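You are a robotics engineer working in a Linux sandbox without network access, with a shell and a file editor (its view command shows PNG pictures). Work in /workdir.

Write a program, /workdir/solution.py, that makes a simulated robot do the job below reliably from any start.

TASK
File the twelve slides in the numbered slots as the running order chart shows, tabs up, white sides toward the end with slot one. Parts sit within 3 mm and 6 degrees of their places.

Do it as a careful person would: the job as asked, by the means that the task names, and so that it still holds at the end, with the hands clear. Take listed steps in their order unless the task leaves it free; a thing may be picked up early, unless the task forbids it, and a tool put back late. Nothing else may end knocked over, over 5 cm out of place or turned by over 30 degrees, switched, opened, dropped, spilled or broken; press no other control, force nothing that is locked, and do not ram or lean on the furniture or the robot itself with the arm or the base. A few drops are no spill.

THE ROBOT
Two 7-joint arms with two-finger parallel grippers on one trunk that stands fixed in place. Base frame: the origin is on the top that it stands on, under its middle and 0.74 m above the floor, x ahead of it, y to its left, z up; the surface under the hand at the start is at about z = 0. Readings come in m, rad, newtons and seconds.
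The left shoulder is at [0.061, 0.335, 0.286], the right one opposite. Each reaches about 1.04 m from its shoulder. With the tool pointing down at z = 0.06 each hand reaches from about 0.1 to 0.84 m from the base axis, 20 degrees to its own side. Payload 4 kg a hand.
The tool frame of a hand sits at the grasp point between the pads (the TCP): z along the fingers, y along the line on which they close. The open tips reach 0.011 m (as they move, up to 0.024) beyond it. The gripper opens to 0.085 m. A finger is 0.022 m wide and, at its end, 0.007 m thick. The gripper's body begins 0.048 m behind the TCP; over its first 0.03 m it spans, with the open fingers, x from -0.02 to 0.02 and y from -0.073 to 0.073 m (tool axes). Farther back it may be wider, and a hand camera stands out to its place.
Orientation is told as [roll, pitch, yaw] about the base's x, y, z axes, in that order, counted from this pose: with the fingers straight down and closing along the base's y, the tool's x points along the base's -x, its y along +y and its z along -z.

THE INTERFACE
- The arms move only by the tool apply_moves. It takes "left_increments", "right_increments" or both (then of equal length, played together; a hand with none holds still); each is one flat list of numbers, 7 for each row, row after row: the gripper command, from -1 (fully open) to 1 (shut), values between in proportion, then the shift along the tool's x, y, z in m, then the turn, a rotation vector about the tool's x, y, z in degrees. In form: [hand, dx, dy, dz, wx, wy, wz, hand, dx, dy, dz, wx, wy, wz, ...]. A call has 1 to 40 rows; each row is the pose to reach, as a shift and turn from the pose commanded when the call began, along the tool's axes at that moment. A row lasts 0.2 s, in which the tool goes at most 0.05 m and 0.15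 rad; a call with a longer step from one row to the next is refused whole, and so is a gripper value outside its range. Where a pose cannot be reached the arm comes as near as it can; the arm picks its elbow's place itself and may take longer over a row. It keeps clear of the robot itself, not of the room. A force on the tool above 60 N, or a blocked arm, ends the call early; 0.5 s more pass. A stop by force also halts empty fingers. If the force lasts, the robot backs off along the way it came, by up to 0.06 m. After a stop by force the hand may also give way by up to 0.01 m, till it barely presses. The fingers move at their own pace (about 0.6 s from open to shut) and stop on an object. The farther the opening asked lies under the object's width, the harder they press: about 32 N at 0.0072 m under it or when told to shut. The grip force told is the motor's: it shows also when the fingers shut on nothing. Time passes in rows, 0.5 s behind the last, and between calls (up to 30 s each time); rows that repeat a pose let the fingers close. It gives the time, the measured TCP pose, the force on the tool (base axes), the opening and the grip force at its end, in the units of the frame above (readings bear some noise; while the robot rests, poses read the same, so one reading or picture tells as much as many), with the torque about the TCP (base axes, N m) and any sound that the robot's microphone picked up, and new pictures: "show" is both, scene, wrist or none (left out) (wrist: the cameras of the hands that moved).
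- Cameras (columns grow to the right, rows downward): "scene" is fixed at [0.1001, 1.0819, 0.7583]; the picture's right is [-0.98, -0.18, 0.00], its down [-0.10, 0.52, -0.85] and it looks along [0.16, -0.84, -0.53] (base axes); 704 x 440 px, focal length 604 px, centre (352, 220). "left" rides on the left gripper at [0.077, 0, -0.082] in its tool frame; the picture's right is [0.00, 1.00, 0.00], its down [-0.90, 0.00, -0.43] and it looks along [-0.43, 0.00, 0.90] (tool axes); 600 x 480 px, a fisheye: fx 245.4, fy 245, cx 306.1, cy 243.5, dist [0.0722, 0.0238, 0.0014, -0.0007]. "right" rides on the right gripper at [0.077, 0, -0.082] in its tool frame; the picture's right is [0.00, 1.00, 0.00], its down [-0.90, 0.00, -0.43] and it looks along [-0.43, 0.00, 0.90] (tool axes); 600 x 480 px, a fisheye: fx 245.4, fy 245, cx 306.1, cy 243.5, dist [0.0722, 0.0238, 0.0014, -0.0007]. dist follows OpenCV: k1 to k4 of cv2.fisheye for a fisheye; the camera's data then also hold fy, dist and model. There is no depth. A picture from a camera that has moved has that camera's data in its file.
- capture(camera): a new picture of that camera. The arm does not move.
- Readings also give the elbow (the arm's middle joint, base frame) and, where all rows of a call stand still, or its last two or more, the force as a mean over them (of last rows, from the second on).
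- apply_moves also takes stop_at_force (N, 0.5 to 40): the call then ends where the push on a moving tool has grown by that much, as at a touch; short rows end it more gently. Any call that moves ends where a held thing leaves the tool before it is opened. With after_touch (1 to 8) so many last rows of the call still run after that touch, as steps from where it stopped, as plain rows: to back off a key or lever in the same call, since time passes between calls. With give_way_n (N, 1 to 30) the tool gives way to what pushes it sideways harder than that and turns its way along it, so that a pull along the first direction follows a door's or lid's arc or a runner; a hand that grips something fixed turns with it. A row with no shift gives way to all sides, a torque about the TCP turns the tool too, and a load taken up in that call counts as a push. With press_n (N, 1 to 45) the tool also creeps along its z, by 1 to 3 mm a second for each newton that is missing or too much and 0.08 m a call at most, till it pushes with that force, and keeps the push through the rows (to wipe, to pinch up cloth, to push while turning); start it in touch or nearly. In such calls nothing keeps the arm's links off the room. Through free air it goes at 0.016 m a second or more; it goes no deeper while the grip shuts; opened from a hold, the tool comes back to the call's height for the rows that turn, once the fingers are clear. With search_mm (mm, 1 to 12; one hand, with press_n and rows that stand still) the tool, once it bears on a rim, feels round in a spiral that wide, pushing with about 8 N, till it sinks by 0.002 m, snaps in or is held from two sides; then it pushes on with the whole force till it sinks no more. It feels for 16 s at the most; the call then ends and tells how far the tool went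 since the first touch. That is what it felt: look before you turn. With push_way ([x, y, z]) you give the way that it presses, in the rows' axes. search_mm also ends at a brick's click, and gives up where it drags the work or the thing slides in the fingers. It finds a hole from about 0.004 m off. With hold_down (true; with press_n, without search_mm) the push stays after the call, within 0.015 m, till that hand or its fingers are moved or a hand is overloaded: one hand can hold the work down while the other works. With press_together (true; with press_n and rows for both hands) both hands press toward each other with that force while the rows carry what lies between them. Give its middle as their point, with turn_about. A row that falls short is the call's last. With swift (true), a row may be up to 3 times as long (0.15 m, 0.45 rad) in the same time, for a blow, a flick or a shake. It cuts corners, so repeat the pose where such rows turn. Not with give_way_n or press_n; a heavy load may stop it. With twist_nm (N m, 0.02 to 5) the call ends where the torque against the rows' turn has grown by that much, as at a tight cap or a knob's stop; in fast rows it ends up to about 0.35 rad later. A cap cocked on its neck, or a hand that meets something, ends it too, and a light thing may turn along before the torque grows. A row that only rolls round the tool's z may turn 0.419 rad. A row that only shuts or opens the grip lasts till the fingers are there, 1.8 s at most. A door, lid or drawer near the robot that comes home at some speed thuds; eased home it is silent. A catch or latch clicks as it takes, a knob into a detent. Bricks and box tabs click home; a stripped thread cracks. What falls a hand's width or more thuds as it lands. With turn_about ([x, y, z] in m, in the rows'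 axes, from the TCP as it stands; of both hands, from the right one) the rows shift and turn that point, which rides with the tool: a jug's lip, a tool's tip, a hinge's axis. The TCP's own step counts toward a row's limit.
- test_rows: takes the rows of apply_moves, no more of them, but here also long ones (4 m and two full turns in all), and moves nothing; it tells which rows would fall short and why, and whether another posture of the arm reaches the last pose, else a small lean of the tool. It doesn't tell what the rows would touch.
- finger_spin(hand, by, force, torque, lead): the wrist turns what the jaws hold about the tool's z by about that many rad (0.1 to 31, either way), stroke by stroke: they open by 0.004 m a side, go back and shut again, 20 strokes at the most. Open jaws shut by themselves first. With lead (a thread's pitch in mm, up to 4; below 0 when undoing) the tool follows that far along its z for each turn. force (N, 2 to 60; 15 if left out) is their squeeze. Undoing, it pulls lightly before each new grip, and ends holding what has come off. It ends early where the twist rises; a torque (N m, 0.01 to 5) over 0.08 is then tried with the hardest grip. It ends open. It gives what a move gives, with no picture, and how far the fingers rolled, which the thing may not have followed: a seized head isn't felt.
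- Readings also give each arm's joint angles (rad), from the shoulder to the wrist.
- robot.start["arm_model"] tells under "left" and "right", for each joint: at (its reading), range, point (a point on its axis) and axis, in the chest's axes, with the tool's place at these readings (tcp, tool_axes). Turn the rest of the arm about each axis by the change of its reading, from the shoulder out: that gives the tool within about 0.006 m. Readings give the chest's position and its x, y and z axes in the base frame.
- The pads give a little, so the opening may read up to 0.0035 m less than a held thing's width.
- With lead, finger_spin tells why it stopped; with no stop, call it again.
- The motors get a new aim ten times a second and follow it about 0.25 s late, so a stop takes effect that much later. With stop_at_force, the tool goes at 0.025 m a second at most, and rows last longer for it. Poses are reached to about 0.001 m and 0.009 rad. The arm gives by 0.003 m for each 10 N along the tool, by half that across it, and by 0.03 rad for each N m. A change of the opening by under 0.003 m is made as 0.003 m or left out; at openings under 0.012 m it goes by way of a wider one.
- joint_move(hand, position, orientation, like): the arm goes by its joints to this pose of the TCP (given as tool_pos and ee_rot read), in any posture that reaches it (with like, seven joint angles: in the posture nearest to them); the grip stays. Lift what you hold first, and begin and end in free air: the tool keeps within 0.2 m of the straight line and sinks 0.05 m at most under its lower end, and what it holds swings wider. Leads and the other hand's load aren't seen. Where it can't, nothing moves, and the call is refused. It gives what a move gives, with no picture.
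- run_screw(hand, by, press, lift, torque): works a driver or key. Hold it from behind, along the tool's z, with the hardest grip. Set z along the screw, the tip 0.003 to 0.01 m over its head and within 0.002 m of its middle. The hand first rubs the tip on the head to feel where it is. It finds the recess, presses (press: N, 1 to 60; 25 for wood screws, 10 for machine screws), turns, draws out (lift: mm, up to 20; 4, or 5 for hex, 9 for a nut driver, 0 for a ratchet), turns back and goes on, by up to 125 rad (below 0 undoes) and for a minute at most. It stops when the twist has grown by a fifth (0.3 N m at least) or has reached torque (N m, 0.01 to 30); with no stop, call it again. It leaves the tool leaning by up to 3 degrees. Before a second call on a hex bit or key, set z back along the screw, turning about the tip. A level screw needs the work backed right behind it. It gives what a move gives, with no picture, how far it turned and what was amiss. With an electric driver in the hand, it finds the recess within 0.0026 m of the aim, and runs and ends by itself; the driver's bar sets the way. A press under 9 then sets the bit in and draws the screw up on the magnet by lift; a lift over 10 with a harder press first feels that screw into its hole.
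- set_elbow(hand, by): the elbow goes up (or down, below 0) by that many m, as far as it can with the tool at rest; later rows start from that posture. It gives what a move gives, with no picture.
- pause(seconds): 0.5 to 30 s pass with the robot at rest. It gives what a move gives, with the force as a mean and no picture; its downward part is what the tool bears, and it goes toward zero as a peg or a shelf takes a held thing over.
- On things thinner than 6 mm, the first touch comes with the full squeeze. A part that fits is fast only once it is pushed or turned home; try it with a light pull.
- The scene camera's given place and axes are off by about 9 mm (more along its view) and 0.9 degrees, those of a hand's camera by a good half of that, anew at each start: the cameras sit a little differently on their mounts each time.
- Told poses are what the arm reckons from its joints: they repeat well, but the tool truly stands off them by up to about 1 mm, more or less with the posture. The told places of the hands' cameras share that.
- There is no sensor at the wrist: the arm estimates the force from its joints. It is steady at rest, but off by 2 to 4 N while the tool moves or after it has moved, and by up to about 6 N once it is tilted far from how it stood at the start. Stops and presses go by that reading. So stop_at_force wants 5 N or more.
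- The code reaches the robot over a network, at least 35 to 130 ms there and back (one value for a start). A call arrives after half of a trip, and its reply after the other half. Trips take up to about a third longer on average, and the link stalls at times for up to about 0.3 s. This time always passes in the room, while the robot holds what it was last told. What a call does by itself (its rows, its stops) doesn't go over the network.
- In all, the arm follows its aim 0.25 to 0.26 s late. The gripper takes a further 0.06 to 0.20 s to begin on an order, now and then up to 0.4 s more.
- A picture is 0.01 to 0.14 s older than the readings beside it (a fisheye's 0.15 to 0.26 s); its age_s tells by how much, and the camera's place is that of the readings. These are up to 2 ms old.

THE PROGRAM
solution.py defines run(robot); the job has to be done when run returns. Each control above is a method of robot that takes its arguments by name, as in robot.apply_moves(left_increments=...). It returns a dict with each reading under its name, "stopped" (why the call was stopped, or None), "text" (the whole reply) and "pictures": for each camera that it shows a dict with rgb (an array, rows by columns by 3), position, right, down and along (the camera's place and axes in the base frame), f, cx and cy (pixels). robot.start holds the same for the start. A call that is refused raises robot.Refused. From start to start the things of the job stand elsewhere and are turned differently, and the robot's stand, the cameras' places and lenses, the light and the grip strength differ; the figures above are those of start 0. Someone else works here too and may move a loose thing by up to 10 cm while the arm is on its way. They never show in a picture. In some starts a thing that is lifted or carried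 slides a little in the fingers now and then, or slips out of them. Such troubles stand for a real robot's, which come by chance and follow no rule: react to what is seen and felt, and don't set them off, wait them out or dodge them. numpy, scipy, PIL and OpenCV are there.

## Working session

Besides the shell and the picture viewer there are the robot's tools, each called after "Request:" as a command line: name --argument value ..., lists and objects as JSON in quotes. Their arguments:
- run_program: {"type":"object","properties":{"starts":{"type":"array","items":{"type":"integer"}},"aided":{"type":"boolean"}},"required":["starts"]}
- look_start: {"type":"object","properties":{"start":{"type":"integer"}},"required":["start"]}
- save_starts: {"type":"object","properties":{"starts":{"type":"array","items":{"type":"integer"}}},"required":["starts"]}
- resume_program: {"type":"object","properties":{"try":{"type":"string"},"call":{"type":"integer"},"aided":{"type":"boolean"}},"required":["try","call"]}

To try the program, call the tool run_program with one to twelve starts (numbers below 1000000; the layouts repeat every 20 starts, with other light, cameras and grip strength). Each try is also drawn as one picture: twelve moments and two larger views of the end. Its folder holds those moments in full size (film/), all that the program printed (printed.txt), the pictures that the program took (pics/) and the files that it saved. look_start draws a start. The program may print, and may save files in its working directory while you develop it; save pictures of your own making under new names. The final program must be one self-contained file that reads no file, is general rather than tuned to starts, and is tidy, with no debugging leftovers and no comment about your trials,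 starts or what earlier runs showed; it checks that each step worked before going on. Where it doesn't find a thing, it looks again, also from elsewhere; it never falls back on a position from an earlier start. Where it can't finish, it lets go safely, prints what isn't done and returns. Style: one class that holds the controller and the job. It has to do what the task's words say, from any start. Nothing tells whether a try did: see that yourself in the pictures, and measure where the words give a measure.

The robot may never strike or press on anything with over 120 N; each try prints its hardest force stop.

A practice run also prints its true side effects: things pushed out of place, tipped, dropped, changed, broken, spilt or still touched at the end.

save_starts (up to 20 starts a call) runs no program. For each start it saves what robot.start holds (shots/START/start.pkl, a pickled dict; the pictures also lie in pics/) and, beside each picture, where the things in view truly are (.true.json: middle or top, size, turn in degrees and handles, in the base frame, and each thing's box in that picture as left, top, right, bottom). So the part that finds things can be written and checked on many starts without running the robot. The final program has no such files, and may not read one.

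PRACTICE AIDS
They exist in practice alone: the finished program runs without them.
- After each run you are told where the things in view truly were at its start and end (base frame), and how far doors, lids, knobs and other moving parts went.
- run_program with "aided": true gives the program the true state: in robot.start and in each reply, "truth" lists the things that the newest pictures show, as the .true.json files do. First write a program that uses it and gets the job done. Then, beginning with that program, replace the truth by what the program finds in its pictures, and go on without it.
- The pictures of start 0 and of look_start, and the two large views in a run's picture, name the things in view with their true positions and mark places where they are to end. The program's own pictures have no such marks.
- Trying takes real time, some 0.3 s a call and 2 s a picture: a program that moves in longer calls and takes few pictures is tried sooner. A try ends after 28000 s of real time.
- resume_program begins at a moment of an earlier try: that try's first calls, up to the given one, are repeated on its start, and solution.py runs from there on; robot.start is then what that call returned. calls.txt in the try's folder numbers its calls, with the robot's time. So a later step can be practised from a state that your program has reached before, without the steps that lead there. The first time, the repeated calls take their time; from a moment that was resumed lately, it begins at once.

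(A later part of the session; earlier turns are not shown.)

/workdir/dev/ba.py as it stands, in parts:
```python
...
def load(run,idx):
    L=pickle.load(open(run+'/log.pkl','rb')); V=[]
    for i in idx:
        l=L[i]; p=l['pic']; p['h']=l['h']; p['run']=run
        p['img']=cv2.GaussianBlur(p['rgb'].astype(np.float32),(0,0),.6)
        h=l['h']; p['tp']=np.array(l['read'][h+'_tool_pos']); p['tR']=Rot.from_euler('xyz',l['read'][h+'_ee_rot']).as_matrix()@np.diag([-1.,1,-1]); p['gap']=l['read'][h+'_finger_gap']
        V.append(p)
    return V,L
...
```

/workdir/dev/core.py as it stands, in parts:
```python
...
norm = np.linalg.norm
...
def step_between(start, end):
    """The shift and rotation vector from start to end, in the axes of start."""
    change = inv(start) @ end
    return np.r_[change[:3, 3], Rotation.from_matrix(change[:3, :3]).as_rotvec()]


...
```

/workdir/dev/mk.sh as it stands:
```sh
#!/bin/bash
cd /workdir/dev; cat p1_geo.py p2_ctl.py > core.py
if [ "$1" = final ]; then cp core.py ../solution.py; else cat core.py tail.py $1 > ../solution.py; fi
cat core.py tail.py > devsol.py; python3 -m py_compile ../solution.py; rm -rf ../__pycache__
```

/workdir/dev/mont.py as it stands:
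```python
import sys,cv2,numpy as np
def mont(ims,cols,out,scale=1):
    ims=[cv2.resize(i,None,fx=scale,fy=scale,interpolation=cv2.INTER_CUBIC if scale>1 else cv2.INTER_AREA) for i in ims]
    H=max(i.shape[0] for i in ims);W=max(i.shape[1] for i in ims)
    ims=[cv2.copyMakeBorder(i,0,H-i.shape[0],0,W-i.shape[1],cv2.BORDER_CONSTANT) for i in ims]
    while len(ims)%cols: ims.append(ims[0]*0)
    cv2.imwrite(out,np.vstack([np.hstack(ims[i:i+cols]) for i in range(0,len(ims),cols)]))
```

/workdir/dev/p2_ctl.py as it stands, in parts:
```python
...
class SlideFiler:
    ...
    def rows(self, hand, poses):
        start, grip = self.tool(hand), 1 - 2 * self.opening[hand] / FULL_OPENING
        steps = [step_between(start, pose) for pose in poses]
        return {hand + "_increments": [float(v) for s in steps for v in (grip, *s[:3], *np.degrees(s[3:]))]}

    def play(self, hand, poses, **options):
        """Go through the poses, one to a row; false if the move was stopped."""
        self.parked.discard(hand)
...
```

Request:
run_program --starts '[0,2]' --aided true

```text
start 0: the program ran to its end; ended at 78 s after 56 calls; force stops 0; side effects: none; picture: runs/007_start0/film.png
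truly, at the start (base frame, m): slide file middle [0.421, 0.01, 0.019], turned -170.0 degrees; lightning slide middle [0.313, -0.216, 0.031], turned -66.0 degrees; rainbow slide middle [0.241, 0.21, 0.031], turned -79.0 degrees; sunset slide middle [0.371, -0.19, 0.055], turned -66.0 degrees; moon slide middle [0.288, 0.303, 0.055], turned -79.0 degrees; lighthouse slide middle [0.209, 0.371, 0.031], turned -79.0 degrees; mountain slide middle [0.338, -0.115, 0.055], turned -66.0 degrees; oak slide middle [0.303, 0.223, 0.055], turned -79.0 degrees; sailboat slide middle [0.405, -0.265, 0.055], turned -66.0 degrees; dunes slide middle [0.225, 0.291, 0.031], turned -79.0 degrees; barn slide middle [0.279, -0.141, 0.031], turned -66.0 degrees; bridge slide middle [0.272, 0.384, 0.055], turned -79.0 degrees; sunflower slide middle [0.346, -0.291, 0.031], turned -66.0 degrees; viewing rack middle [0.342, -0.203, 0.02], turned -66.0 degrees; running order chart middle [0.666, 0.092, 0.133], turned -94.0 degrees; pen pot middle [0.69, -0.45, 0.049], turned -90.0 degrees
truly, at the end (base frame, m): slide file middle [0.421, 0.01, 0.019], turned -170.0 degrees; lightning slide middle [0.313, -0.216, 0.031], turned -66.0 degrees; rainbow slide middle [0.241, 0.21, 0.031], turned -79.0 degrees; sunset slide middle [0.371, -0.19, 0.055], turned -66.0 degrees; moon slide middle [0.288, 0.303, 0.055], turned -79.0 degrees; lighthouse slide middle [0.209, 0.371, 0.031], turned -79.0 degrees; mountain slide middle [0.338, -0.115, 0.055], turned -66.0 degrees; oak slide middle [0.303, 0.223, 0.055], turned -79.0 degrees; sailboat slide middle [0.405, -0.265, 0.055], turned -66.0 degrees; dunes slide middle [0.225, 0.291, 0.031], turned -79.0 degrees; barn slide middle [0.279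, -0.141, 0.031], turned -66.0 degrees; bridge slide middle [0.272, 0.384, 0.055], turned -79.0 degrees; sunflower slide middle [0.346, -0.291, 0.031], turned -66.0 degrees; viewing rack middle [0.342, -0.203, 0.02], turned -66.0 degrees; running order chart middle [0.666, 0.092, 0.133], turned -94.0 degrees; viewing rack middle [0.256, 0.297, 0.02], turned -79.0 degrees

start 2: the program ran to its end; ended at 81 s after 52 calls; force stops 0; side effects: none; picture: runs/007_start2/film.png
truly, at the start (base frame, m): slide file middle [0.163, 0.189, 0.019], turned 22.0 degrees; lightning slide middle [0.35, -0.111, 0.031], turned -121.0 degrees; rainbow slide middle [0.354, 0.299, 0.031], turned -102.0 degrees; sunset slide middle [0.405, -0.144, 0.055], turned -121.0 degrees; moon slide middle [0.433, 0.366, 0.055], turned -102.0 degrees; lighthouse slide middle [0.388, 0.46, 0.031], turned -102.0 degrees; mountain slide middle [0.447, -0.074, 0.055], turned -121.0 degrees; oak slide middle [0.416, 0.286, 0.055], turned -102.0 degrees; sailboat slide middle [0.363, -0.215, 0.055], turned -121.0 degrees; dunes slide middle [0.371, 0.379, 0.031], turned -102.0 degrees; barn slide middle [0.393, -0.041, 0.031], turned -121.0 degrees; bridge slide middle [0.451, 0.446, 0.055], turned -102.0 degrees; sunflower slide middle [0.308, -0.181, 0.031], turned -121.0 degrees; viewing rack middle [0.378, -0.128, 0.02], turned -121.0 degrees; viewing rack middle [0.402, 0.373, 0.02], turned -102.0 degrees; running order chart middle [0.6, 0.084, 0.133], turned -90.0 degrees
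truly, at the end (base frame, m): slide file middle [0.163, 0.189, 0.019], turned 22.0 degrees; rainbow slide middle [0.354, 0.299, 0.031], turned -102.0 degrees; moon slide middle [0.433, 0.366, 0.055], turned -102.0 degrees; lighthouse slide middle [0.388, 0.46, 0.031], turned -102.0 degrees; mountain slide middle [0.447, -0.074, 0.055], turned -121.0 degrees; oak slide middle [0.416, 0.286, 0.055], turned -102.0 degrees; sailboat slide middle [0.363, -0.215, 0.055], turned -121.0 degrees; dunes slide middle [0.371, 0.379, 0.031], turned -102.0 degrees; barn slide middle [0.393, -0.041, 0.031], turned -121.0 degrees; bridge slide middle [0.451, 0.446, 0.055], turned -102.0 degrees; sunflower slide middle [0.308, -0.181, 0.031], turned -121.0 degrees; viewing rack middle [0.402, 0.373, 0.02], turned -102.0 degrees; viewing rack middle [0.378, -0.128, 0.02], turned -121.0 degrees
```

```bash
cd /workdir/runs; grep -v '^\s*$' 007_start0/printed.txt | cut -c1-260; echo; grep -v '^\s*$' 007_start2/printed.txt| cut -c1-260; ls 007_start0 007_start0/pics | head -60
```

```text
   fit #0 chart sup 0.40 sh 0.72 n 82 d [ 4.6  5.6 -1.5] [-0.2  1.4  3.6]
   fit #0 chart sup 0.28 sh 0.52 n 91 d [-16.3   4.5   5.9] [-0.9  1.2  4.1]
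   fit #0 chart sup 0.24 sh 0.43 n 56 d [  8.7 -14.4  -2.6] [0.9 0.7 0.2]
   fit #0 chart sup 0.30 sh 0.48 n 87 d [-11.5  -2.2   6.1] [-1.   1.5 -0.3]
   fit #0 chart sup 0.08 sh 0.42 n 22 d [-17.1  16.1  -0.7] [-0.1 -0.7 -4.3]
   fit #0 chart sup 0.21 sh 0.61 n 45 d [-0.9 -6.8  2.4] [ 0.1 -0.3 -3.3]
   fit #0 chart sup 0.17 sh 0.29 n 35 d [  8.5 -12.   14.1] [-0.  -0.4  0.9]
   fit #0 chart sup 0.09 sh 0.28 n 40 d [ 9.9  1.1 -7. ] [-0.2  0.1 -0.1]
   fit #0 chart sup 0.12 sh 0.16 n 26 d [-0.7  8.6 -0.6] [0.3 0.1 2.7]
   fit #0 chart sup 0.36 sh 0.41 n 75 d [-11.3   1.1  -9.5] [0.1 0.1 1.4]
   fit #0 chart sup 0.36 sh 0.71 n 82 d [ 9.1  1.5 -1.2] [-0.2  1.5 -0.4]
   fit #3 chart sup 0.62 sh 0.83 n 88 d [-4.  -1.3 -4.1] [ 0.3  0.7 -0.5]
   fit #3 chart sup 0.09 sh 0.15 n 21 d [-2.8 11.6 -4.6] [ 0.  -0.3 -3.2]
   fit #0 chart sup 0.12 sh 0.16 n 26 d [-0.7  8.6 -0.6] [0.3 0.1 2.7]
   fit #0 chart sup 0.41 sh 0.61 n 76 d [ 5.  11.1 -1.9] [ 0.1  1.2 -0.5]
   fit #6 chart sup 0.56 sh 0.67 n 61 d [ 2.8 12.7  8.5] [-0.6  0.7  0.6]
   fit #0 chart sup 0.22 sh 0.42 n 47 d [  9.4 -13.8   3.7] [0.7 0.1 0.1]
   fit #3 chart sup 0.23 sh 0.49 n 51 d [ -4.  -13.4   2.9] [ 0.3 -0.1 -0.4]
   fit #3 chart sup 0.13 sh 0.41 n 49 d [-4.5 14.9 -2.5] [ 1.1  0.4 -0.1]
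   fit #0 chart sup 0.13 sh 0.46 n 45 d [ 6.6 -4.8  2.4] [0.8 0.3 0.1]
   fit #6 rack sup 1.00 sh 1.00 n 124 d [3.7 2.5 1.8] [ 0.1 -0.   1. ]
   fit #3 rack sup 1.00 sh 1.00 n 88 d [-8.2 16.7 -6.6] [ 0.4  0.  -0.2]
   fit #6 rack sup 0.00 sh 0.74 n 92 d [  0.2   9.5 -16.8] [-0.4 -0.2  1. ]
   fit #3 rack sup 0.10 sh 0.50 n 62 d [ 15.5 -10.5  12.8] [0.1 0.1 0.1]
   fit #3 rack sup 1.00 sh 1.00 n 90 d [ 2.3  2.1 -3.6] [0.3 0.1 3. ]
   fit #6 rack sup 1.00 sh 1.00 n 123 d [ 7.8 -7.6 -1. ] [-0.2 -0.2  4.2]
   fit #6 rack sup 0.09 sh 0.58 n 77 d [3.3 7.3 1.6] [-0.3  0.1  1. ]
   fit #3 rack sup 0.33 sh 0.77 n 72 d [  0.  -20.1   6.3] [-1.8 -1.1  1. ]
   fit #3 rack sup 0.10 sh 0.31 n 24 d [-1.5 -4.5 -4. ] [-0.   0.1 -0.6]
   fit #6 rack sup 0.24 sh 0.76 n 98 d [ 6.3  5.6 -1.6] [-1.   0.   0.1]
   fit #3 rack sup 1.00 sh 1.00 n 90 d [ 2.3  2.1 -3.6] [0.3 0.1 3. ]
   fit #6 rack sup 1.00 sh 1.00 n 123 d [ 7.8 -7.6 -1. ] [-0.2 -0.2  4.2]
   fit #3 rack sup 0.10 sh 0.31 n 24 d [-1.5 -4.5 -4. ] [-0.   0.1 -0.6]
   fit #6 rack sup 0.24 sh 0.76 n 98 d [ 6.3  5.6 -1.6] [-1.   0.   0.1]
   fit #3 file sup 1.00 sh 1.00 n 190 d [ 1.3  3.1 -5.4] [ 1.1  0.1 -2.4]
   fit #6 file sup 0.99 sh 0.99 n 178 d [-9.9 11.1  1.7] [-0.2  0.2 -1.3]
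   fit #10 rack sup 1.00 sh 1.00 n 75 d [-2.2 -2.3 -3.5] [ 0.5  0.1 -0.1]
   fit #13 rack sup 1.00 sh 1.00 n 122 d [ 4.1 -8.6 -5.5] [ 0.3  0.5 -0. ]
   fit #16 rack sup 1.00 sh 1.00 n 108 d [ 6.2 -9.1 -5.7] [-0.   0.6  0.1]
   test: left hand would fall short: row 26 (row 26: joint 6, 7 at its end (1 is at the shoulder); short by 0.001 m and 0.209 rad; another posture of the arm reaches the last pose)
   test: left hand would fall short: row 26, 27 (row 26: the arm would meet the robot's body; short by 0.002 m and 0.733 rad; another posture of the arm reaches the last pose)
   test: left hand would fall short: row 26, 27, 28, 30 (row 26: joint 6, 7 at its end (1 is at the shoulder); short by 0.001 m and 0.401 rad; another posture of the arm reaches the last pose)
   test: left hand would fall short: row 25, 26, 29, 30 (row 25: joint 6, 7 at its end (1 is at the shoulder); short by 0.002 m and 0.314 rad; another posture of the arm reaches the last pose)
   test: left hand would fall short: row 25, 26, 27 (row 25: the arm would meet the robot's body; short by 0.0 m and 0.07 rad; another posture of the arm reaches the last pose)
   test: left hand would fall short: row 25 (row 25: joint 6, 7 at its end (1 is at the shoulder); short by 0.002 m and 0.157 rad; another posture of the arm reaches the last pose)
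   test: left hand would fall short: row 25, 26, 27 (row 25: joint 6, 7 at its end (1 is at the shoulder); short by 0.001 m and 0.436 rad; another posture of the arm reaches the last pose)
   test: left hand would fall short: row 25, 26 (row 25: joint 6, 7 at its end (1 is at the shoulder); short by 0.001 m and 0.349 rad; another posture of the arm reaches the last pose)
   test: left hand would fall short: row 26 (row 26: joint 6, 7 at its end (1 is at the shoulder); short by 0.001 m and 0.122 rad; another posture of the arm reaches the last pose)
   test: left hand would fall short: row 25, 26 (row 25: joint 6, 7 at its end (1 is at the shoulder); short by 0.001 m and 0.367 rad; another posture of the arm reaches the last pose)
  CAL left True 3 [-3.  -4.7 -6.4] [-0.05  0.58 -0.14] [0.2558 0.2968] -78.7
   test: left hand would fall short: row 25, 26, 27, 28, 29 (row 25: joint 6, 7 at its end (1 is at the shoulder); short by 0.004 m and 1.222 rad; another posture of the arm reaches the last pose)
   test: left hand would fall short: row 25, 26, 27, 28, 29 (row 25: joint 6, 7 at its end (1 is at the shoulder); short by 0.004 m and 1.047 rad; another posture of the arm reaches the last pose)
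   test: left hand would fall short: row 25, 26, 27, 28, 29 (row 25: joint 6, 7 at its end (1 is at the shoulder); short by 0.004 m and 1.344 rad; another posture of the arm reaches the last pose)
   test: left hand would fall short: row 25, 26, 27, 28, 29 (row 25: joint 6, 7 at its end (1 is at the shoulder); short by 0.004 m and 1.326 rad; another posture of the arm reaches the last pose)
   test: left hand would fall short: row 25, 26, 27, 28, 29, 30, 31, 32 (row 25: joint 6, 7 at its end (1 is at the shoulder); short by 0.004 m and 1.274 rad; another posture of the arm reaches the last pose)
   fit #38 rack sup 1.00 sh 1.00 n 80 d [1.7 2.6 0.1] [ 0.1 -0.5 -0.1]
   fit #41 rack sup 1.00 sh 1.00 n 118 d [-10.    0.8   1.9] [-0.4  0.1 -0. ]
   fit #44 rack sup 1.00 sh 1.00 n 67 d [-11.9   4.6   1.2] [-0.1  0.3  0. ]
   fit #47 rack sup 1.00 sh 1.00 n 62 d [ 1.2 15.8  2.2] [ 0.2 -0.4 -0.2]
   fit #50 rack sup 1.00 sh 1.00 n 77 d [-0.9 16.2  1.7] [ 0.5 -0.2 -0.1]
  CAL right True 5 [-4.3  4.   3.2] [-0.46 -0.49  0.58] [ 0.3419 -0.2021] -65.7
  cpu 15.2 calls 57

   fit #0 chart sup 0.48 sh 0.64 n 126 d [ 6.6 11.1  1.5] [-0.8 -0.8 -0.6]
   fit #0 chart sup 0.57 sh 0.64 n 159 d [ 8.3  6.  -9.3] [ 0.5 -2.3 -0.2]
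   fit #0 chart sup 0.32 sh 0.37 n 45 d [-4.2 -3.9 -6. ] [-0.1  0.7 -3.3]
   fit #0 chart sup 0.00 sh 0.90 n 19 d [ 13.8 -13.7  -8.9] [ 0.1  0.1 -3.8]
   fit #0 chart sup 0.06 sh 0.13 n 41 d [ 0.2  1.5 -2.4] [-0.3  0.1 -0. ]
   fit #0 chart sup 0.21 sh 0.25 n 44 d [-2.1 -9.9 -8.1] [ 0.6 -0.2  0. ]
   fit #0 chart sup 0.34 sh 0.52 n 92 d [5.3 8.4 3.1] [-0.9 -0.7 -0.7]
   fit #0 chart sup 0.44 sh 0.52 n 127 d [ 7.4  5.8 -8.9] [ 1.3 -2.1 -0. ]
   fit #0 chart sup 0.15 sh 0.19 n 33 d [ 9.7 -1.8 -4.1] [ 0.2 -0.5 -3.4]
   fit #0 chart sup 0.00 sh 0.00 n 0 d [0. 0. 0.] [0. 0. 0.]
   fit #6 rack sup 1.00 sh 1.00 n 83 d [ 3.5 -2.1  2.7] [0.3 0.1 0.8]
   fit #3 rack sup 1.00 sh 1.00 n 120 d [-2.2 -4.7 -8.2] [-0.2 -0.1  0.9]
   fit #6 rack sup 0.45 sh 0.76 n 63 d [-2.8  0.5 -9.7] [-0.1 -0.   0.9]
   fit #3 rack sup 0.05 sh 0.65 n 58 d [ 12.1  12.1 -12.7] [-0. -1.  1.]
   fit #3 rack sup 0.90 sh 1.00 n 99 d [ -0.2   3.  -10.6] [-0.1  0.1 -0.3]
   fit #6 rack sup 0.00 sh 0.64 n 24 d [ 3.4 -7.   0.2] [0.1 0.1 0.2]
   fit #3 rack sup 0.00 sh 0.87 n 87 d [  0.  -17.5 -26.1] [-0.  -0.4 -0.2]
   fit #6 rack sup 0.00 sh 0.51 n 30 d [-9.1 12.7 -6.6] [ 0.1 -0.1  0.4]
   fit #6 rack sup 0.15 sh 0.50 n 40 d [ 3.3 -3.2  0. ] [-0.1 -0.1  0.9]
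   fit #3 rack sup 0.15 sh 0.59 n 78 d [ -1.5  -7.9 -10.3] [0.2 0.8 1. ]
   fit #3 rack sup 0.90 sh 1.00 n 99 d [ -0.2   3.  -10.6] [-0.1  0.1 -0.3]
   fit #6 rack sup 0.00 sh 0.64 n 24 d [ 3.4 -7.   0.2] [0.1 0.1 0.2]
   fit #3 rack sup 0.00 sh 0.87 n 87 d [  0.  -17.5 -26.1] [-0.  -0.4 -0.2]
   fit #6 rack sup 0.00 sh 0.51 n 30 d [-9.1 12.7 -6.6] [ 0.1 -0.1  0.4]
   fit #3 file sup 1.00 sh 1.00 n 172 d [-2.1  0.7 -4.6] [-0.  -0.5 -2.1]
   fit #6 file sup 1.00 sh 1.00 n 122 d [-0.9 -9.4 10. ] [ 0.7  0.3 -1.2]
   fit #3 file sup 0.18 sh 0.41 n 74 d [ 8.7  0.3 -4.7] [-0.2  0.3 -2.1]
   fit #6 file sup 0.19 sh 0.47 n 100 d [-6.7 -2.8  5.5] [ 1.1  0.3 -1.3]
   fit #3 file sup 0.36 sh 0.73 n 87 d [ 0.5 -0.4 -4. ] [-0.1 -0.2  2. ]
   fit #6 file sup 0.64 sh 0.90 n 76 d [ 5.9 -8.7  8.8] [ 0.8 -0.9  0.6]
   fit #10 rack sup 1.00 sh 1.00 n 80 d [ -1.    1.9 -10.5] [-0.3  0.1  0.1]
   fit #13 rack sup 1.00 sh 1.00 n 120 d [  3.3  -1.1 -11.6] [-0.   0.1  0. ]
   fit #16 rack sup 1.00 sh 0.99 n 100 d [  4.4  -1.3 -11. ] [ 0.  -0.2  0.1]
   fit #19 rack sup 1.00 sh 1.00 n 62 d [  4.8   4.6 -12. ] [-0.   0.4  0.1]
   fit #22 rack sup 1.00 sh 1.00 n 97 d [  5.5   4.5 -11.2] [-0.   0.4  0.1]
  CAL left True 5 [  1.9   0.3 -11.8] [ 0.   -0.27 -0.15] [0.4011 0.3717] -102.2
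   fit #32 rack sup 1.00 sh 1.00 n 80 d [-0.5 -0.6  1.7] [ 0.4 -0.1 -0.2]
   fit #35 rack sup 1.00 sh 1.00 n 113 d [0.8 0.8 2.1] [ 0.  -0.3  0. ]
   test: right hand would fall short: row 25, 26, 27, 28, 29, 30, 31 (row 25: joint 6, 7 at its end (1 is at the shoulder); short by 0.001 m and 0.995 rad; another posture of the arm reaches the last pose)
   test: right hand would fall short: row 25, 26, 27, 28, 29, 30, 31, 32 (row 25: joint 6, 7 at its end (1 is at the shoulder); short by 0.001 m and 1.204 rad; another posture of the arm reaches the last pose)
   test: right hand would fall short: row 25, 26, 27, 28, 29, 30, 31 (row 25: joint 6, 7 at its end (1 is at the shoulder); short by 0.0 m and 0.995 rad; another posture of the arm reaches the last pose)
   test: right hand would fall short: row 25, 26, 27, 28, 29, 30, 31, 32 (row 25: joint 6, 7 at its end (1 is at the shoulder); short by 0.002 m and 1.065 rad; another posture of the arm reaches the last pose)
   test: right hand would fall short: row 26, 27, 28, 29, 30, 31, 32, 33 (row 26: joint 6, 7 at its end (1 is at the shoulder); short by 0.001 m and 1.379 rad; another posture of the arm reaches the last pose)
   fit #43 rack sup 1.00 sh 1.00 n 115 d [-0.9 -2.   1.5] [0.4 0.3 0.2]
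   fit #46 rack sup 0.90 sh 1.00 n 64 d [ 1.4 -2.8  2.4] [ 0.2  0.2 -0. ]
  CAL right True 4 [-1.3 -3.2  1.1] [-0.28  0.38  0.03] [ 0.3782 -0.1287] -121.2
  cpu 10.3 calls 53
007_start0:
calls.txt
film
film.png
log.pkl
pics
printed.txt
solution.py

007_start0/pics:
000_left.json
000_left.png
000_right.json
000_right.png
000_scene.json
000_scene.png
004_left.json
004_left.png
008_right.json
008_right.png
013_left.json
013_left.png
017_left.json
017_left.png
020_left.json
020_left.png
039_left.json
039_left.png
044_right.json
044_right.png
048_right.json
048_right.png
051_right.json
051_right.png
055_right.json
055_right.png
058_right.json
058_right.png
062_right.json
062_right.png
065_right.json
065_right.png
```

```bash
cd /workdir/dev; cat > m1.py <<'E'
import sys,glob,cv2
from mont import mont
d=sys.argv[1]; fs=sorted(f for f in glob.glob(f'/workdir/runs/{d}/pics/*.png') if 'scene' not in f)
a,b=(int(sys.argv[2]),int(sys.argv[3])) if len(sys.argv)>2 else (0,99)
ims=[]
for f in fs[a:b]:
    i=cv2.imread(f); cv2.putText(i,f.split('/')[-1],(5,20),0,0.6,(0,0,255),2); ims.append(i)
mont(ims,4,'/tmp/m.png',float(sys.argv[4]) if len(sys.argv)>4 else 0.75)
E
python3 m1.py 007_start2 2 18
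```

```text
(no output)
```

View /tmp/m.png

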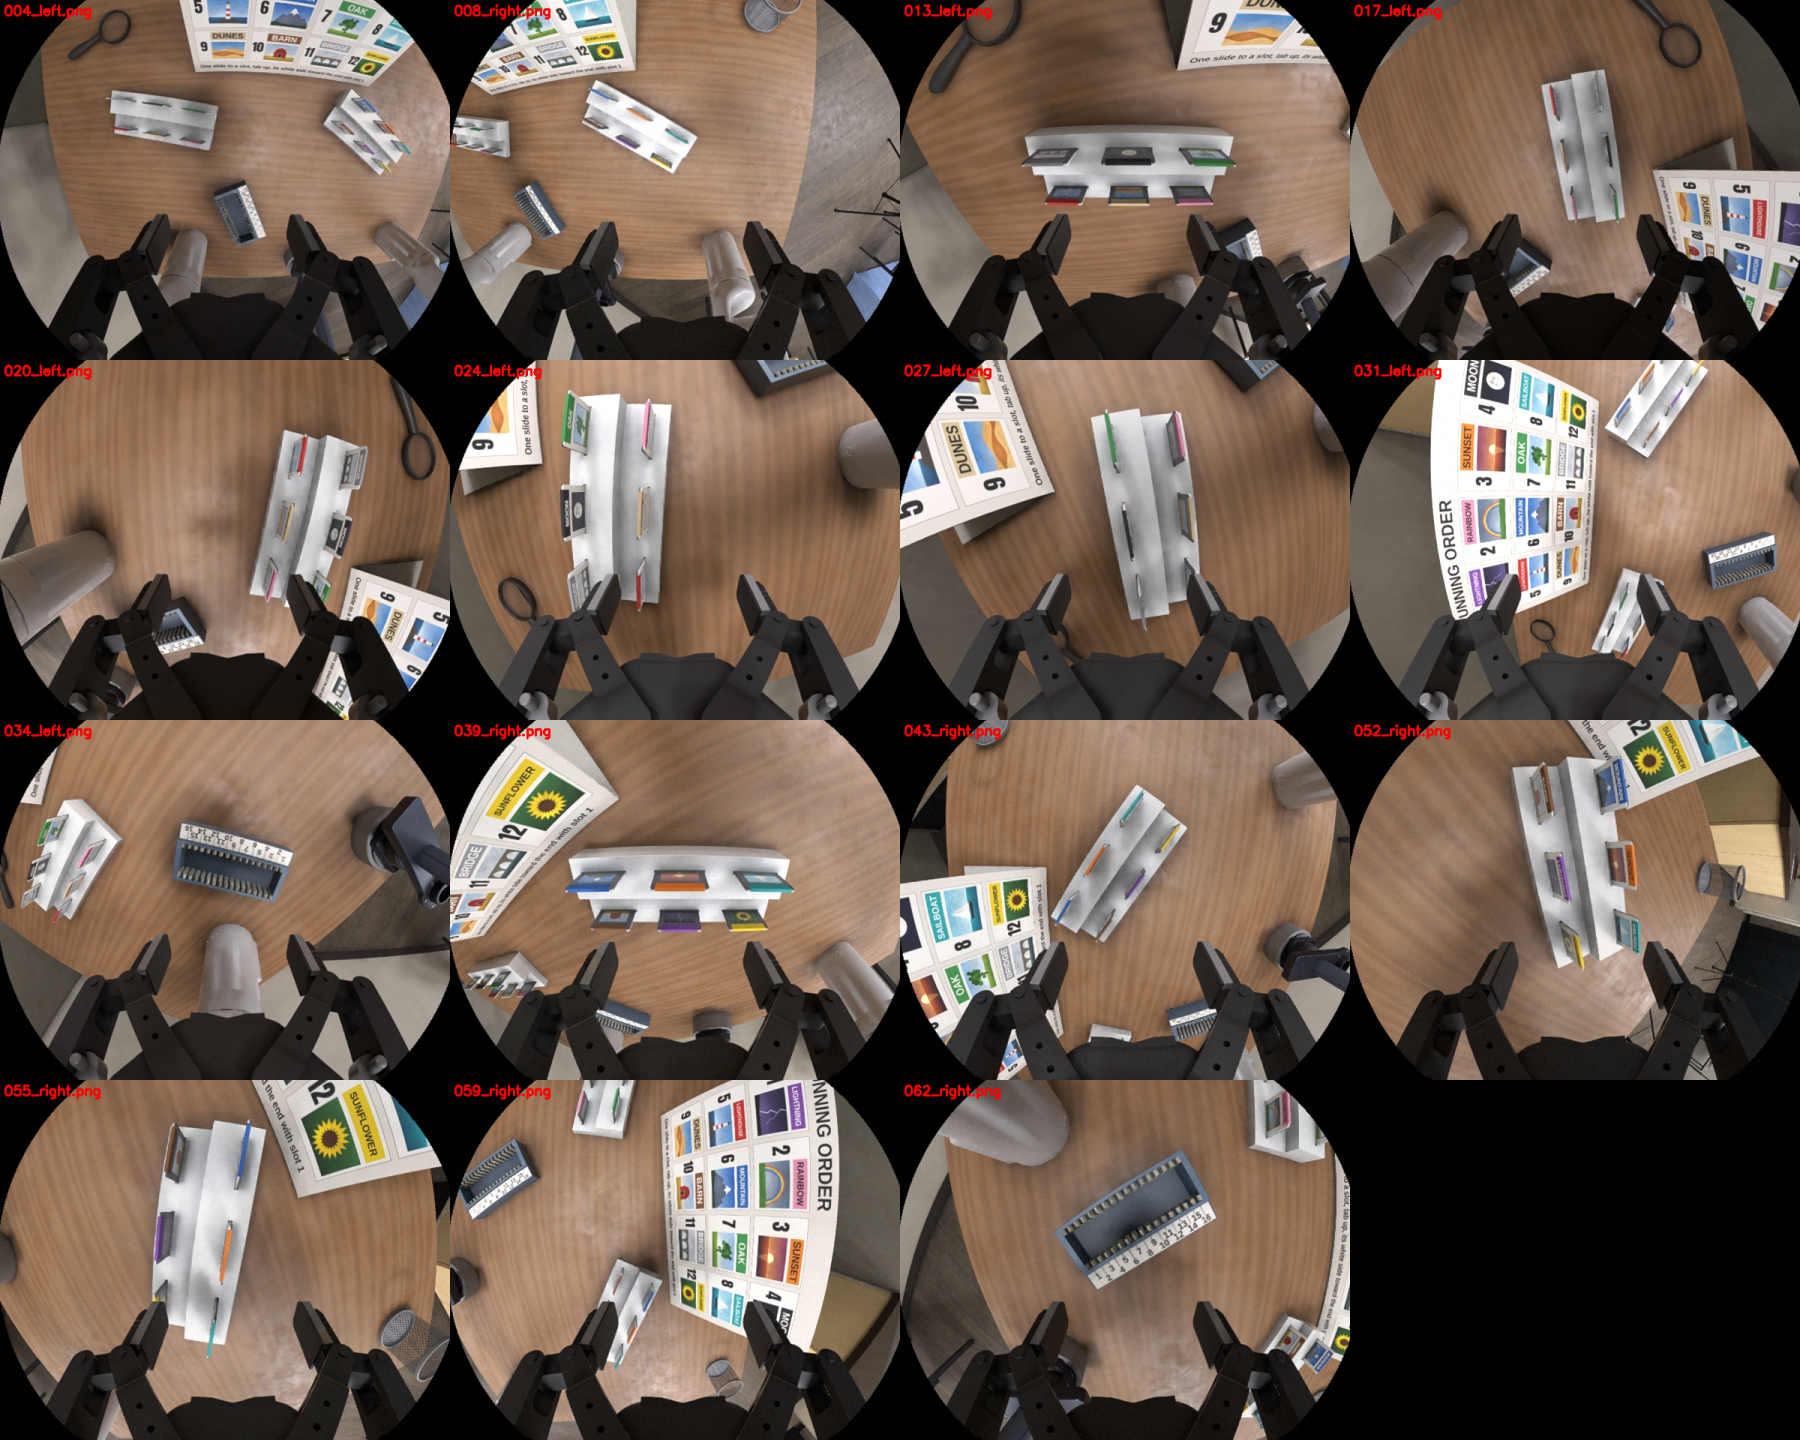

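```bash
cd /workdir/dev; python3 - <<'E'
s=open('p2_ctl.py').read()
s=s.replace("""        steps = [step_between(start, pose) for pose in poses]
        return {""","""        steps = [step_between(start, pose) for pose in poses]
        for last, step in zip(steps, steps[1:]):
            if norm(step[3:] - last[3:]) > np.pi:       # count on past half a turn
                step[3:] *= 1 - 2 * np.pi / norm(step[3:])
        return {""")
open('p2_ctl.py','w').write(s)
E
./mk.sh
cat > replay.py <<'E'
import pickle,cv2,numpy as np
class Refused(Exception): pass
class Diverged(BaseException): pass
def dec(o):
    if o is None: return None
    o=dict(o)
    if o.get('pictures'): o['pictures']={c:{**p,'rgb':cv2.imdecode(p['rgb'],1)} for c,p in o['pictures'].items()}
    return o
class Replay:
    Refused=Refused; replay=True
    def __init__(s,d):
        s.all=pickle.load(open(f'/workdir/runs/{d}/log.pkl','rb')); s.start=dec(s.all[0][2]); s.log=[s.all[0]]
    def __getattr__(s,n):
        def f(**k):
            i=len(s.log)
            if i>=len(s.all): raise Diverged('end')
            if s.all[i][0]!=n: raise Diverged(f'{i}: {n} vs {s.all[i][0]}')
            s.log.append(s.all[i])
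            if s.all[i][2] is None: raise Refused()
            return dec(s.all[i][2])
        return f
E
```

```text
(no output)
```

Request:
run_program --starts '[0,3,5,8,11,15]' --aided true

```text
start 0: the program ran to its end; ended at 84 s after 50 calls; force stops 0; side effects: none; picture: runs/008_start0/film.png
truly, at the start (base frame, m): slide file middle [0.421, 0.01, 0.019], turned -170.0 degrees; lightning slide middle [0.313, -0.216, 0.031], turned -66.0 degrees; rainbow slide middle [0.241, 0.21, 0.031], turned -79.0 degrees; sunset slide middle [0.371, -0.19, 0.055], turned -66.0 degrees; moon slide middle [0.288, 0.303, 0.055], turned -79.0 degrees; lighthouse slide middle [0.209, 0.371, 0.031], turned -79.0 degrees; mountain slide middle [0.338, -0.115, 0.055], turned -66.0 degrees; oak slide middle [0.303, 0.223, 0.055], turned -79.0 degrees; sailboat slide middle [0.405, -0.265, 0.055], turned -66.0 degrees; dunes slide middle [0.225, 0.291, 0.031], turned -79.0 degrees; barn slide middle [0.279, -0.141, 0.031], turned -66.0 degrees; bridge slide middle [0.272, 0.384, 0.055], turned -79.0 degrees; sunflower slide middle [0.346, -0.291, 0.031], turned -66.0 degrees; viewing rack middle [0.342, -0.203, 0.02], turned -66.0 degrees; running order chart middle [0.666, 0.092, 0.133], turned -94.0 degrees; pen pot middle [0.69, -0.45, 0.049], turned -90.0 degrees
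truly, at the end (base frame, m): slide file middle [0.421, 0.01, 0.019], turned -170.0 degrees; lightning slide middle [0.313, -0.216, 0.031], turned -66.0 degrees; rainbow slide middle [0.241, 0.21, 0.031], turned -79.0 degrees; sunset slide middle [0.371, -0.19, 0.055], turned -66.0 degrees; moon slide middle [0.288, 0.303, 0.055], turned -79.0 degrees; lighthouse slide middle [0.209, 0.371, 0.031], turned -79.0 degrees; mountain slide middle [0.338, -0.115, 0.055], turned -66.0 degrees; oak slide middle [0.303, 0.223, 0.055], turned -79.0 degrees; sailboat slide middle [0.405, -0.265, 0.055], turned -66.0 degrees; dunes slide middle [0.225, 0.291, 0.031], turned -79.0 degrees; barn slide middle [0.279, -0.141, 0.031], turned -66.0 degrees; bridge slide middle [0.272, 0.384, 0.055], turned -79.0 degrees; sunflower slide middle [0.346, -0.291, 0.031], turned -66.0 degrees; viewing rack middle [0.342, -0.203, 0.02], turned -66.0 degrees; running order chart middle [0.666, 0.092, 0.133], turned -94.0 degrees; viewing rack middle [0.256, 0.297, 0.02], turned -79.0 degrees

start 3: the program ran to its end; ended at 83 s after 50 calls; force stops 0; side effects: none; picture: runs/008_start3/film.png
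truly, at the start (base frame, m): slide file middle [0.406, -0.073, 0.019], turned -89.0 degrees; lightning slide middle [0.28, -0.373, 0.031], turned -71.0 degrees; rainbow slide middle [0.364, 0.119, 0.031], turned -108.0 degrees; sunset slide middle [0.34, -0.353, 0.055], turned -71.0 degrees; moon slide middle [0.451, 0.177, 0.055], turned -108.0 degrees; lighthouse slide middle [0.416, 0.275, 0.031], turned -108.0 degrees; mountain slide middle [0.314, -0.275, 0.055], turned -71.0 degrees; oak slide middle [0.425, 0.099, 0.055], turned -108.0 degrees; sailboat slide middle [0.367, -0.43, 0.055], turned -71.0 degrees; dunes slide middle [0.39, 0.197, 0.031], turned -108.0 degrees; barn slide middle [0.254, -0.295, 0.031], turned -71.0 degrees; bridge slide middle [0.477, 0.255, 0.055], turned -108.0 degrees; sunflower slide middle [0.306, -0.451, 0.031], turned -71.0 degrees; viewing rack middle [0.31, -0.363, 0.02], turned -71.0 degrees; pen pot middle [0.69, -0.55, 0.049], turned -90.0 degrees; running order chart middle [0.661, -0.089, 0.133], turned -97.0 degrees
truly, at the end (base frame, m): slide file middle [0.406, -0.073, 0.019], turned -89.0 degrees; lightning slide middle [0.28, -0.373, 0.031], turned -71.0 degrees; rainbow slide middle [0.364, 0.119, 0.031], turned -108.0 degrees; sunset slide middle [0.34, -0.353, 0.055], turned -71.0 degrees; moon slide middle [0.451, 0.177, 0.055], turned -108.0 degrees; lighthouse slide middle [0.416, 0.275, 0.031], turned -108.0 degrees; mountain slide middle [0.314, -0.275, 0.055], turned -71.0 degrees; oak slide middle [0.425, 0.099, 0.055], turned -108.0 degrees; sailboat slide middle [0.367, -0.43, 0.055], turned -71.0 degrees; dunes slide middle [0.39, 0.197, 0.031], turned -108.0 degrees; barn slide middle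 [0.254, -0.295, 0.031], turned -71.0 degrees; bridge slide middle [0.477, 0.255, 0.055], turned -108.0 degrees; sunflower slide middle [0.306, -0.451, 0.031], turned -71.0 degrees; viewing rack middle [0.31, -0.363, 0.02], turned -71.0 degrees; running order chart middle [0.661, -0.089, 0.133], turned -97.0 degrees; viewing rack middle [0.42, 0.187, 0.02], turned -108.0 degrees

start 5: the program ran to its end; ended at 82 s after 50 calls; force stops 0; side effects: none; picture: runs/008_start5/film.png
truly, at the start (base frame, m): slide file middle [0.337, 0.117, 0.019], turned 119.0 degrees; lightning slide middle [0.187, -0.296, 0.031], turned -65.0 degrees; rainbow slide middle [0.207, 0.298, 0.031], turned -101.0 degrees; sunset slide middle [0.245, -0.269, 0.055], turned -65.0 degrees; moon slide middle [0.285, 0.366, 0.055], turned -101.0 degrees; lighthouse slide middle [0.239, 0.459, 0.031], turned -101.0 degrees; mountain slide middle [0.211, -0.194, 0.055], turned -65.0 degrees; oak slide middle [0.269, 0.286, 0.055], turned -101.0 degrees; sailboat slide middle [0.28, -0.343, 0.055], turned -65.0 degrees; dunes slide middle [0.223, 0.378, 0.031], turned -101.0 degrees; barn slide middle [0.153, -0.221, 0.031], turned -65.0 degrees; bridge slide middle [0.301, 0.446, 0.055], turned -101.0 degrees; sunflower slide middle [0.222, -0.37, 0.031], turned -65.0 degrees; running order chart middle [0.584, 0.066, 0.133], turned -78.0 degrees; pen pot middle [0.64, -0.45, 0.049], turned -90.0 degrees; viewing rack middle [0.216, -0.282, 0.02], turned -65.0 degrees
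truly, at the end (base frame, m): slide file middle [0.337, 0.117, 0.019], turned 119.0 degrees; lightning slide middle [0.187, -0.296, 0.031], turned -65.0 degrees; rainbow slide middle [0.207, 0.298, 0.031], turned -101.0 degrees; sunset slide middle [0.245, -0.269, 0.055], turned -65.0 degrees; moon slide middle [0.285, 0.366, 0.055], turned -101.0 degrees; lighthouse slide middle [0.239, 0.459, 0.031], turned -101.0 degrees; mountain slide middle [0.211, -0.194, 0.055], turned -65.0 degrees; oak slide middle [0.269, 0.286, 0.055], turned -101.0 degrees; sailboat slide middle [0.28, -0.343, 0.055], turned -65.0 degrees; dunes slide middle [0.223, 0.378, 0.031], turned -101.0 degrees; barn slide middle [0.153, -0.221, 0.031], turned -65.0 degrees; sunflower slide middle [0.222, -0.37, 0.031], turned -65.0 degrees; running order chart middle [0.584, 0.066, 0.133], turned -78.0 degrees; viewing rack middle [0.254, 0.372, 0.02], turned -101.0 degrees; viewing rack middle [0.216, -0.282, 0.02], turned -65.0 degrees

start 8: the program ran to its end; ended at 123 s after 61 calls; force stops 0; side effects: none; picture: runs/008_start8/film.png
truly, at the start (base frame, m): slide file middle [0.064, 0.151, 0.019], turned 81.0 degrees; lightning slide middle [0.13, -0.119, 0.031], turned -82.0 degrees; rainbow slide middle [0.277, 0.157, 0.031], turned -110.0 degrees; sunset slide middle [0.194, -0.11, 0.055], turned -82.0 degrees; moon slide middle [0.365, 0.213, 0.055], turned -110.0 degrees; lighthouse slide middle [0.332, 0.311, 0.031], turned -110.0 degrees; mountain slide middle [0.182, -0.029, 0.055], turned -82.0 degrees; oak slide middle [0.337, 0.135, 0.055], turned -110.0 degrees; sailboat slide middle [0.205, -0.191, 0.055], turned -82.0 degrees; dunes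 slide middle [0.304, 0.234, 0.031], turned -110.0 degrees; barn slide middle [0.118, -0.038, 0.031], turned -82.0 degrees; bridge slide middle [0.392, 0.29, 0.055], turned -110.0 degrees; sunflower slide middle [0.142, -0.2, 0.031], turned -82.0 degrees; running order chart middle [0.564, 0.074, 0.133], turned -94.0 degrees; magnifying glass middle [0.57, 0.49, 0.009], turned -70.0 degrees; viewing rack middle [0.335, 0.223, 0.02], turned -110.0 degrees
truly, at the end (base frame, m): slide file middle [0.064, 0.151, 0.019], turned 81.0 degrees; lightning slide middle [0.13, -0.119, 0.031], turned -82.0 degrees; rainbow slide middle [0.277, 0.157, 0.031], turned -110.0 degrees; sunset slide middle [0.194, -0.11, 0.055], turned -82.0 degrees; moon slide middle [0.365, 0.213, 0.055], turned -110.0 degrees; lighthouse slide middle [0.332, 0.311, 0.031], turned -110.0 degrees; mountain slide middle [0.182, -0.029, 0.055], turned -82.0 degrees; oak slide middle [0.337, 0.135, 0.055], turned -110.0 degrees; dunes slide middle [0.304, 0.234, 0.031], turned -110.0 degrees; barn slide middle [0.118, -0.038, 0.031], turned -82.0 degrees; bridge slide middle [0.392, 0.29, 0.055], turned -110.0 degrees; sunflower slide middle [0.142, -0.2, 0.031], turned -82.0 degrees; viewing rack middle [0.162, -0.114, 0.02], turned -82.0 degrees; viewing rack middle [0.335, 0.223, 0.02], turned -110.0 degrees

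start 11: the program ran to its end; ended at 89 s after 50 calls; force stops 0; side effects: none; picture: runs/008_start11/film.png
truly, at the start (base frame, m): slide file middle [0.206, -0.095, 0.019], turned -30.0 degrees; lightning slide middle [0.317, -0.307, 0.031], turned -114.0 degrees; rainbow slide middle [0.284, 0.078, 0.031], turned -61.0 degrees; sunset slide middle [0.376, -0.333, 0.055], turned -114.0 degrees; moon slide middle [0.3, 0.181, 0.055], turned -61.0 degrees; lighthouse slide middle [0.205, 0.222, 0.031], turned -61.0 degrees; mountain slide middle [0.408, -0.258, 0.055], turned -114.0 degrees; oak slide middle [0.34, 0.109, 0.055], turned -61.0 degrees; sailboat slide middle [0.343, -0.408, 0.055], turned -114.0 degrees; dunes slide middle [0.244, 0.15, 0.031], turned -61.0 degrees; barn slide middle [0.35, -0.232, 0.031], turned -114.0 degrees; bridge slide middle [0.261, 0.253, 0.055], turned -61.0 degrees; sunflower slide middle [0.284, -0.383, 0.031], turned -114.0 degrees; running order chart middle [0.567, -0.037, 0.133], turned -87.0 degrees; pen pot middle [0.59, -0.55, 0.049], turned -90.0 degrees; viewing rack middle [0.346, -0.32, 0.02], turned -114.0 degrees
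truly, at the end (base frame, m): slide file middle [0.206, -0.095, 0.019], turned -30.0 degrees; lightning slide middle [0.317, -0.307, 0.031], turned -114.0 degrees; rainbow slide middle [0.284, 0.078, 0.031], turned -61.0 degrees; sunset slide middle [0.376, -0.333, 0.055], turned -114.0 degrees; moon slide middle [0.3, 0.181, 0.055], turned -61.0 degrees; lighthouse slide middle [0.205, 0.222, 0.031], turned -61.0 degrees; mountain slide middle [0.408, -0.258, 0.055], turned -114.0 degrees; oak slide middle [0.34, 0.109, 0.055], turned -61.0 degrees; sailboat slide middle [0.343, -0.408, 0.055], turned -114.0 degrees; dunes slide middle [0.244, 0.15, 0.031], turned -61.0 degrees; barn slide middle [0.35, -0.232, 0.031], turned -114.0 degrees; bridge slide middle [0.261, 0.253, 0.055], turned -61.0 degrees; sunflower slide middle [0.284, -0.383, 0.031], turned -114.0 degrees; viewing rack middle [0.346, -0.32, 0.02], turned -114.0 degrees; viewing rack middle [0.272, 0.166, 0.02], turned -61.0 degrees; running order chart middle [0.567, -0.037, 0.133], turned -87.0 degrees

start 15: the program ran to its end; ended at 77 s after 22 calls; force stops 0; side effects: none; picture: runs/008_start15/film.png
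truly, at the start (base frame, m): slide file middle [0.261, 0.053, 0.019], turned 101.0 degrees; lightning slide middle [0.212, -0.189, 0.031], turned -116.0 degrees; rainbow slide middle [0.266, 0.201, 0.031], turned -91.0 degrees; sunset slide middle [0.269, -0.217, 0.055], turned -116.0 degrees; moon slide middle [0.332, 0.282, 0.055], turned -91.0 degrees; lighthouse slide middle [0.27, 0.365, 0.031], turned -91.0 degrees; mountain slide middle [0.305, -0.144, 0.055], turned -116.0 degrees; oak slide middle [0.33, 0.2, 0.055], turned -91.0 degrees; sailboat slide middle [0.233, -0.291, 0.055], turned -116.0 degrees; dunes slide middle [0.268, 0.283, 0.031], turned -91.0 degrees; barn slide middle [0.248, -0.115, 0.031], turned -116.0 degrees; bridge slide middle [0.334, 0.364, 0.055], turned -91.0 degrees; sunflower slide middle [0.176, -0.263, 0.031], turned -116.0 degrees; running order chart middle [0.504, 0.143, 0.133], turned -90.0 degrees; pen pot middle [0.54, -0.4, 0.049], turned -90.0 degrees; viewing rack middle [0.3, 0.283, 0.02], turned -91.0 degrees
truly, at the end (base frame, m): slide file middle [0.261, 0.053, 0.019], turned 101.0 degrees; lightning slide middle [0.212, -0.189, 0.031], turned -116.0 degrees; rainbow slide middle [0.266, 0.201, 0.031], turned -91.0 degrees; sunset slide middle [0.269, -0.217, 0.055], turned -116.0 degrees; moon slide middle [0.332, 0.282, 0.055], turned -91.0 degrees; lighthouse slide middle [0.27, 0.365, 0.031], turned -91.0 degrees; mountain slide middle [0.305, -0.144, 0.055], turned -116.0 degrees; oak slide middle [0.33, 0.2, 0.055], turned -91.0 degrees; sailboat slide middle [0.233, -0.291, 0.055], turned -116.0 degrees; dunes slide middle [0.268, 0.283, 0.031], turned -91.0 degrees; barn slide middle [0.248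, -0.115, 0.031], turned -116.0 degrees; bridge slide middle [0.334, 0.364, 0.055], turned -91.0 degrees; sunflower slide middle [0.176, -0.263, 0.031], turned -116.0 degrees; viewing rack middle [0.241, -0.203, 0.02], turned -116.0 degrees; pen pot middle [0.54, -0.4, 0.049], turned -90.0 degrees; magnifying glass middle [0.52, 0.54, 0.009], turned -70.0 degrees
```

```bash
cd /workdir/runs; for d in 008*; do echo == $d; grep -v '^\s*$' $d/printed.txt | grep -v "fit #" | cut -c1-220 | tail -12; done; grep "fit #" 008_start15/printed.txt | grep chart | sort -k5 -n -r | head -12; cd ../dev; python3 m1.py 008_start15 0 8 0.7
```

```text
== 008_start0
  CAL left True 5 [-2.3 -4.8 -6.8] [-0.03  0.44 -0.14] [0.2558 0.2972] -78.7
  CAL right True 5 [-4.2  3.9  3.4] [-0.45 -0.52  0.56] [ 0.342  -0.2022] -65.7
  cpu 13.3 calls 51
== 008_start11
  CAL left True 5 [ 0.4 -0.3  3.5] [ 0.09  0.31 -0.01] [0.2726 0.1651] -61.0
  CAL right True 5 [2.4 1.8 3.1] [-0.08 -0.37  0.56] [ 0.3462 -0.3212] -113.5
  cpu 8.9 calls 51
== 008_start15
    j = _Dev(r); j.run()
                 ~~~~~^^
  File "solution.py", line 840, in run
    self.survey()
    ~~~~~~~~~~~^^
  File "solution.py", line 830, in survey
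    self.find_everything()
    ~~~~~~~~~~~~~~~~~~~~^^
  File "solution.py", line 778, in find_everything
    raise RuntimeError("the chart, the two racks and the file were not all found")
RuntimeError: the chart, the two racks and the file were not all found
  cpu 33.5 calls 23
== 008_start3
  CAL left True 5 [ 4.1 -3.1 -3.7] [-0.07 -0.08  0.23] [0.4202 0.1867] -108.2
  CAL right True 5 [ 0.5  3.8 -2.6] [-0.07  0.13  0.32] [ 0.3111 -0.3628] -71.1
  cpu 8.9 calls 51
== 008_start5
  CAL left True 5 [-2.1  4.9  7.9] [ 0.19 -0.02 -0.04] [0.2542 0.3722] -101.1
  CAL right True 5 [ 2.2 -1.3 -0.2] [-0.09  0.39  0.25] [ 0.2155 -0.2828] -65.0
  cpu 9.3 calls 51
== 008_start8
  CAL left True 5 [-4.6 -1.8 -6.6] [ 0.48  0.18 -0.1 ] [0.3351 0.2229] -109.7
   test: left hand would fall short: row 11, 12 (row 11: the arm would meet the robot's body; short by 0.017 m and 0.017 rad; another posture of the arm reaches the last pose)
   joint_move left
   test: right hand would fall short: row 16, 17, 18, 19, 20, 21, 22, 23, 24, 25, 26, 27, 28, 29, 30, 31, 32, 33, 34, 35, 36, 37, 38, 39, 40 (row 16: the arm would meet the robot's body; short by 0.011 m and 0.105 rad; a
  CAL right True 5 [-0.6  3.9 -1.8] [-0.23 -0.16  0.13] [ 0.1625 -0.1139] -81.9
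  cpu 16.1 calls 62
   fit #0 chart sup 0.53 sh 0.57 n 186 d [ 5.   4.2 -3.6] [ 0.3 -2.6  0.4]
   fit #0 chart sup 0.52 sh 0.56 n 189 d [ 5.   8.2 -3.4] [ 0.3 -2.7  0.4]
   fit #0 chart sup 0.52 sh 0.56 n 189 d [ 5.   8.2 -3.4] [ 0.3 -2.7  0.4]
   fit #0 chart sup 0.52 sh 0.56 n 189 d [ 5.   8.2 -3.4] [ 0.3 -2.7  0.4]
   fit #3 chart sup 0.43 sh 0.48 n 131 d [ 4.1 -5.8  3.8] [-0.3 -0.4  0.3]
   fit #3 chart sup 0.43 sh 0.48 n 131 d [ 4.1 -5.8  3.8] [-0.3 -0.4  0.3]
   fit #3 chart sup 0.43 sh 0.48 n 131 d [ 4.1 -5.8  3.8] [-0.3 -0.4  0.3]
   fit #3 chart sup 0.35 sh 0.43 n 108 d [ 0.7 -8.4  4.2] [ 0.3 -0.5  0.4]
   fit #0 chart sup 0.34 sh 0.51 n 152 d [ 1.6  5.3 -2.6] [ 0.2 -3.2  0.3]
   fit #0 chart sup 0.34 sh 0.48 n 83 d [-5.5  2.2  9.1] [0.1 0.8 0. ]
   fit #0 chart sup 0.26 sh 0.51 n 120 d [ 0.1  1.8 -9.4] [ 0.3 -0.6 -0.1]
   fit #6 chart sup 0.14 sh 0.27 n 70 d [ 7.7  1.  -3. ] [-0.5  0.4 -1.9]
```

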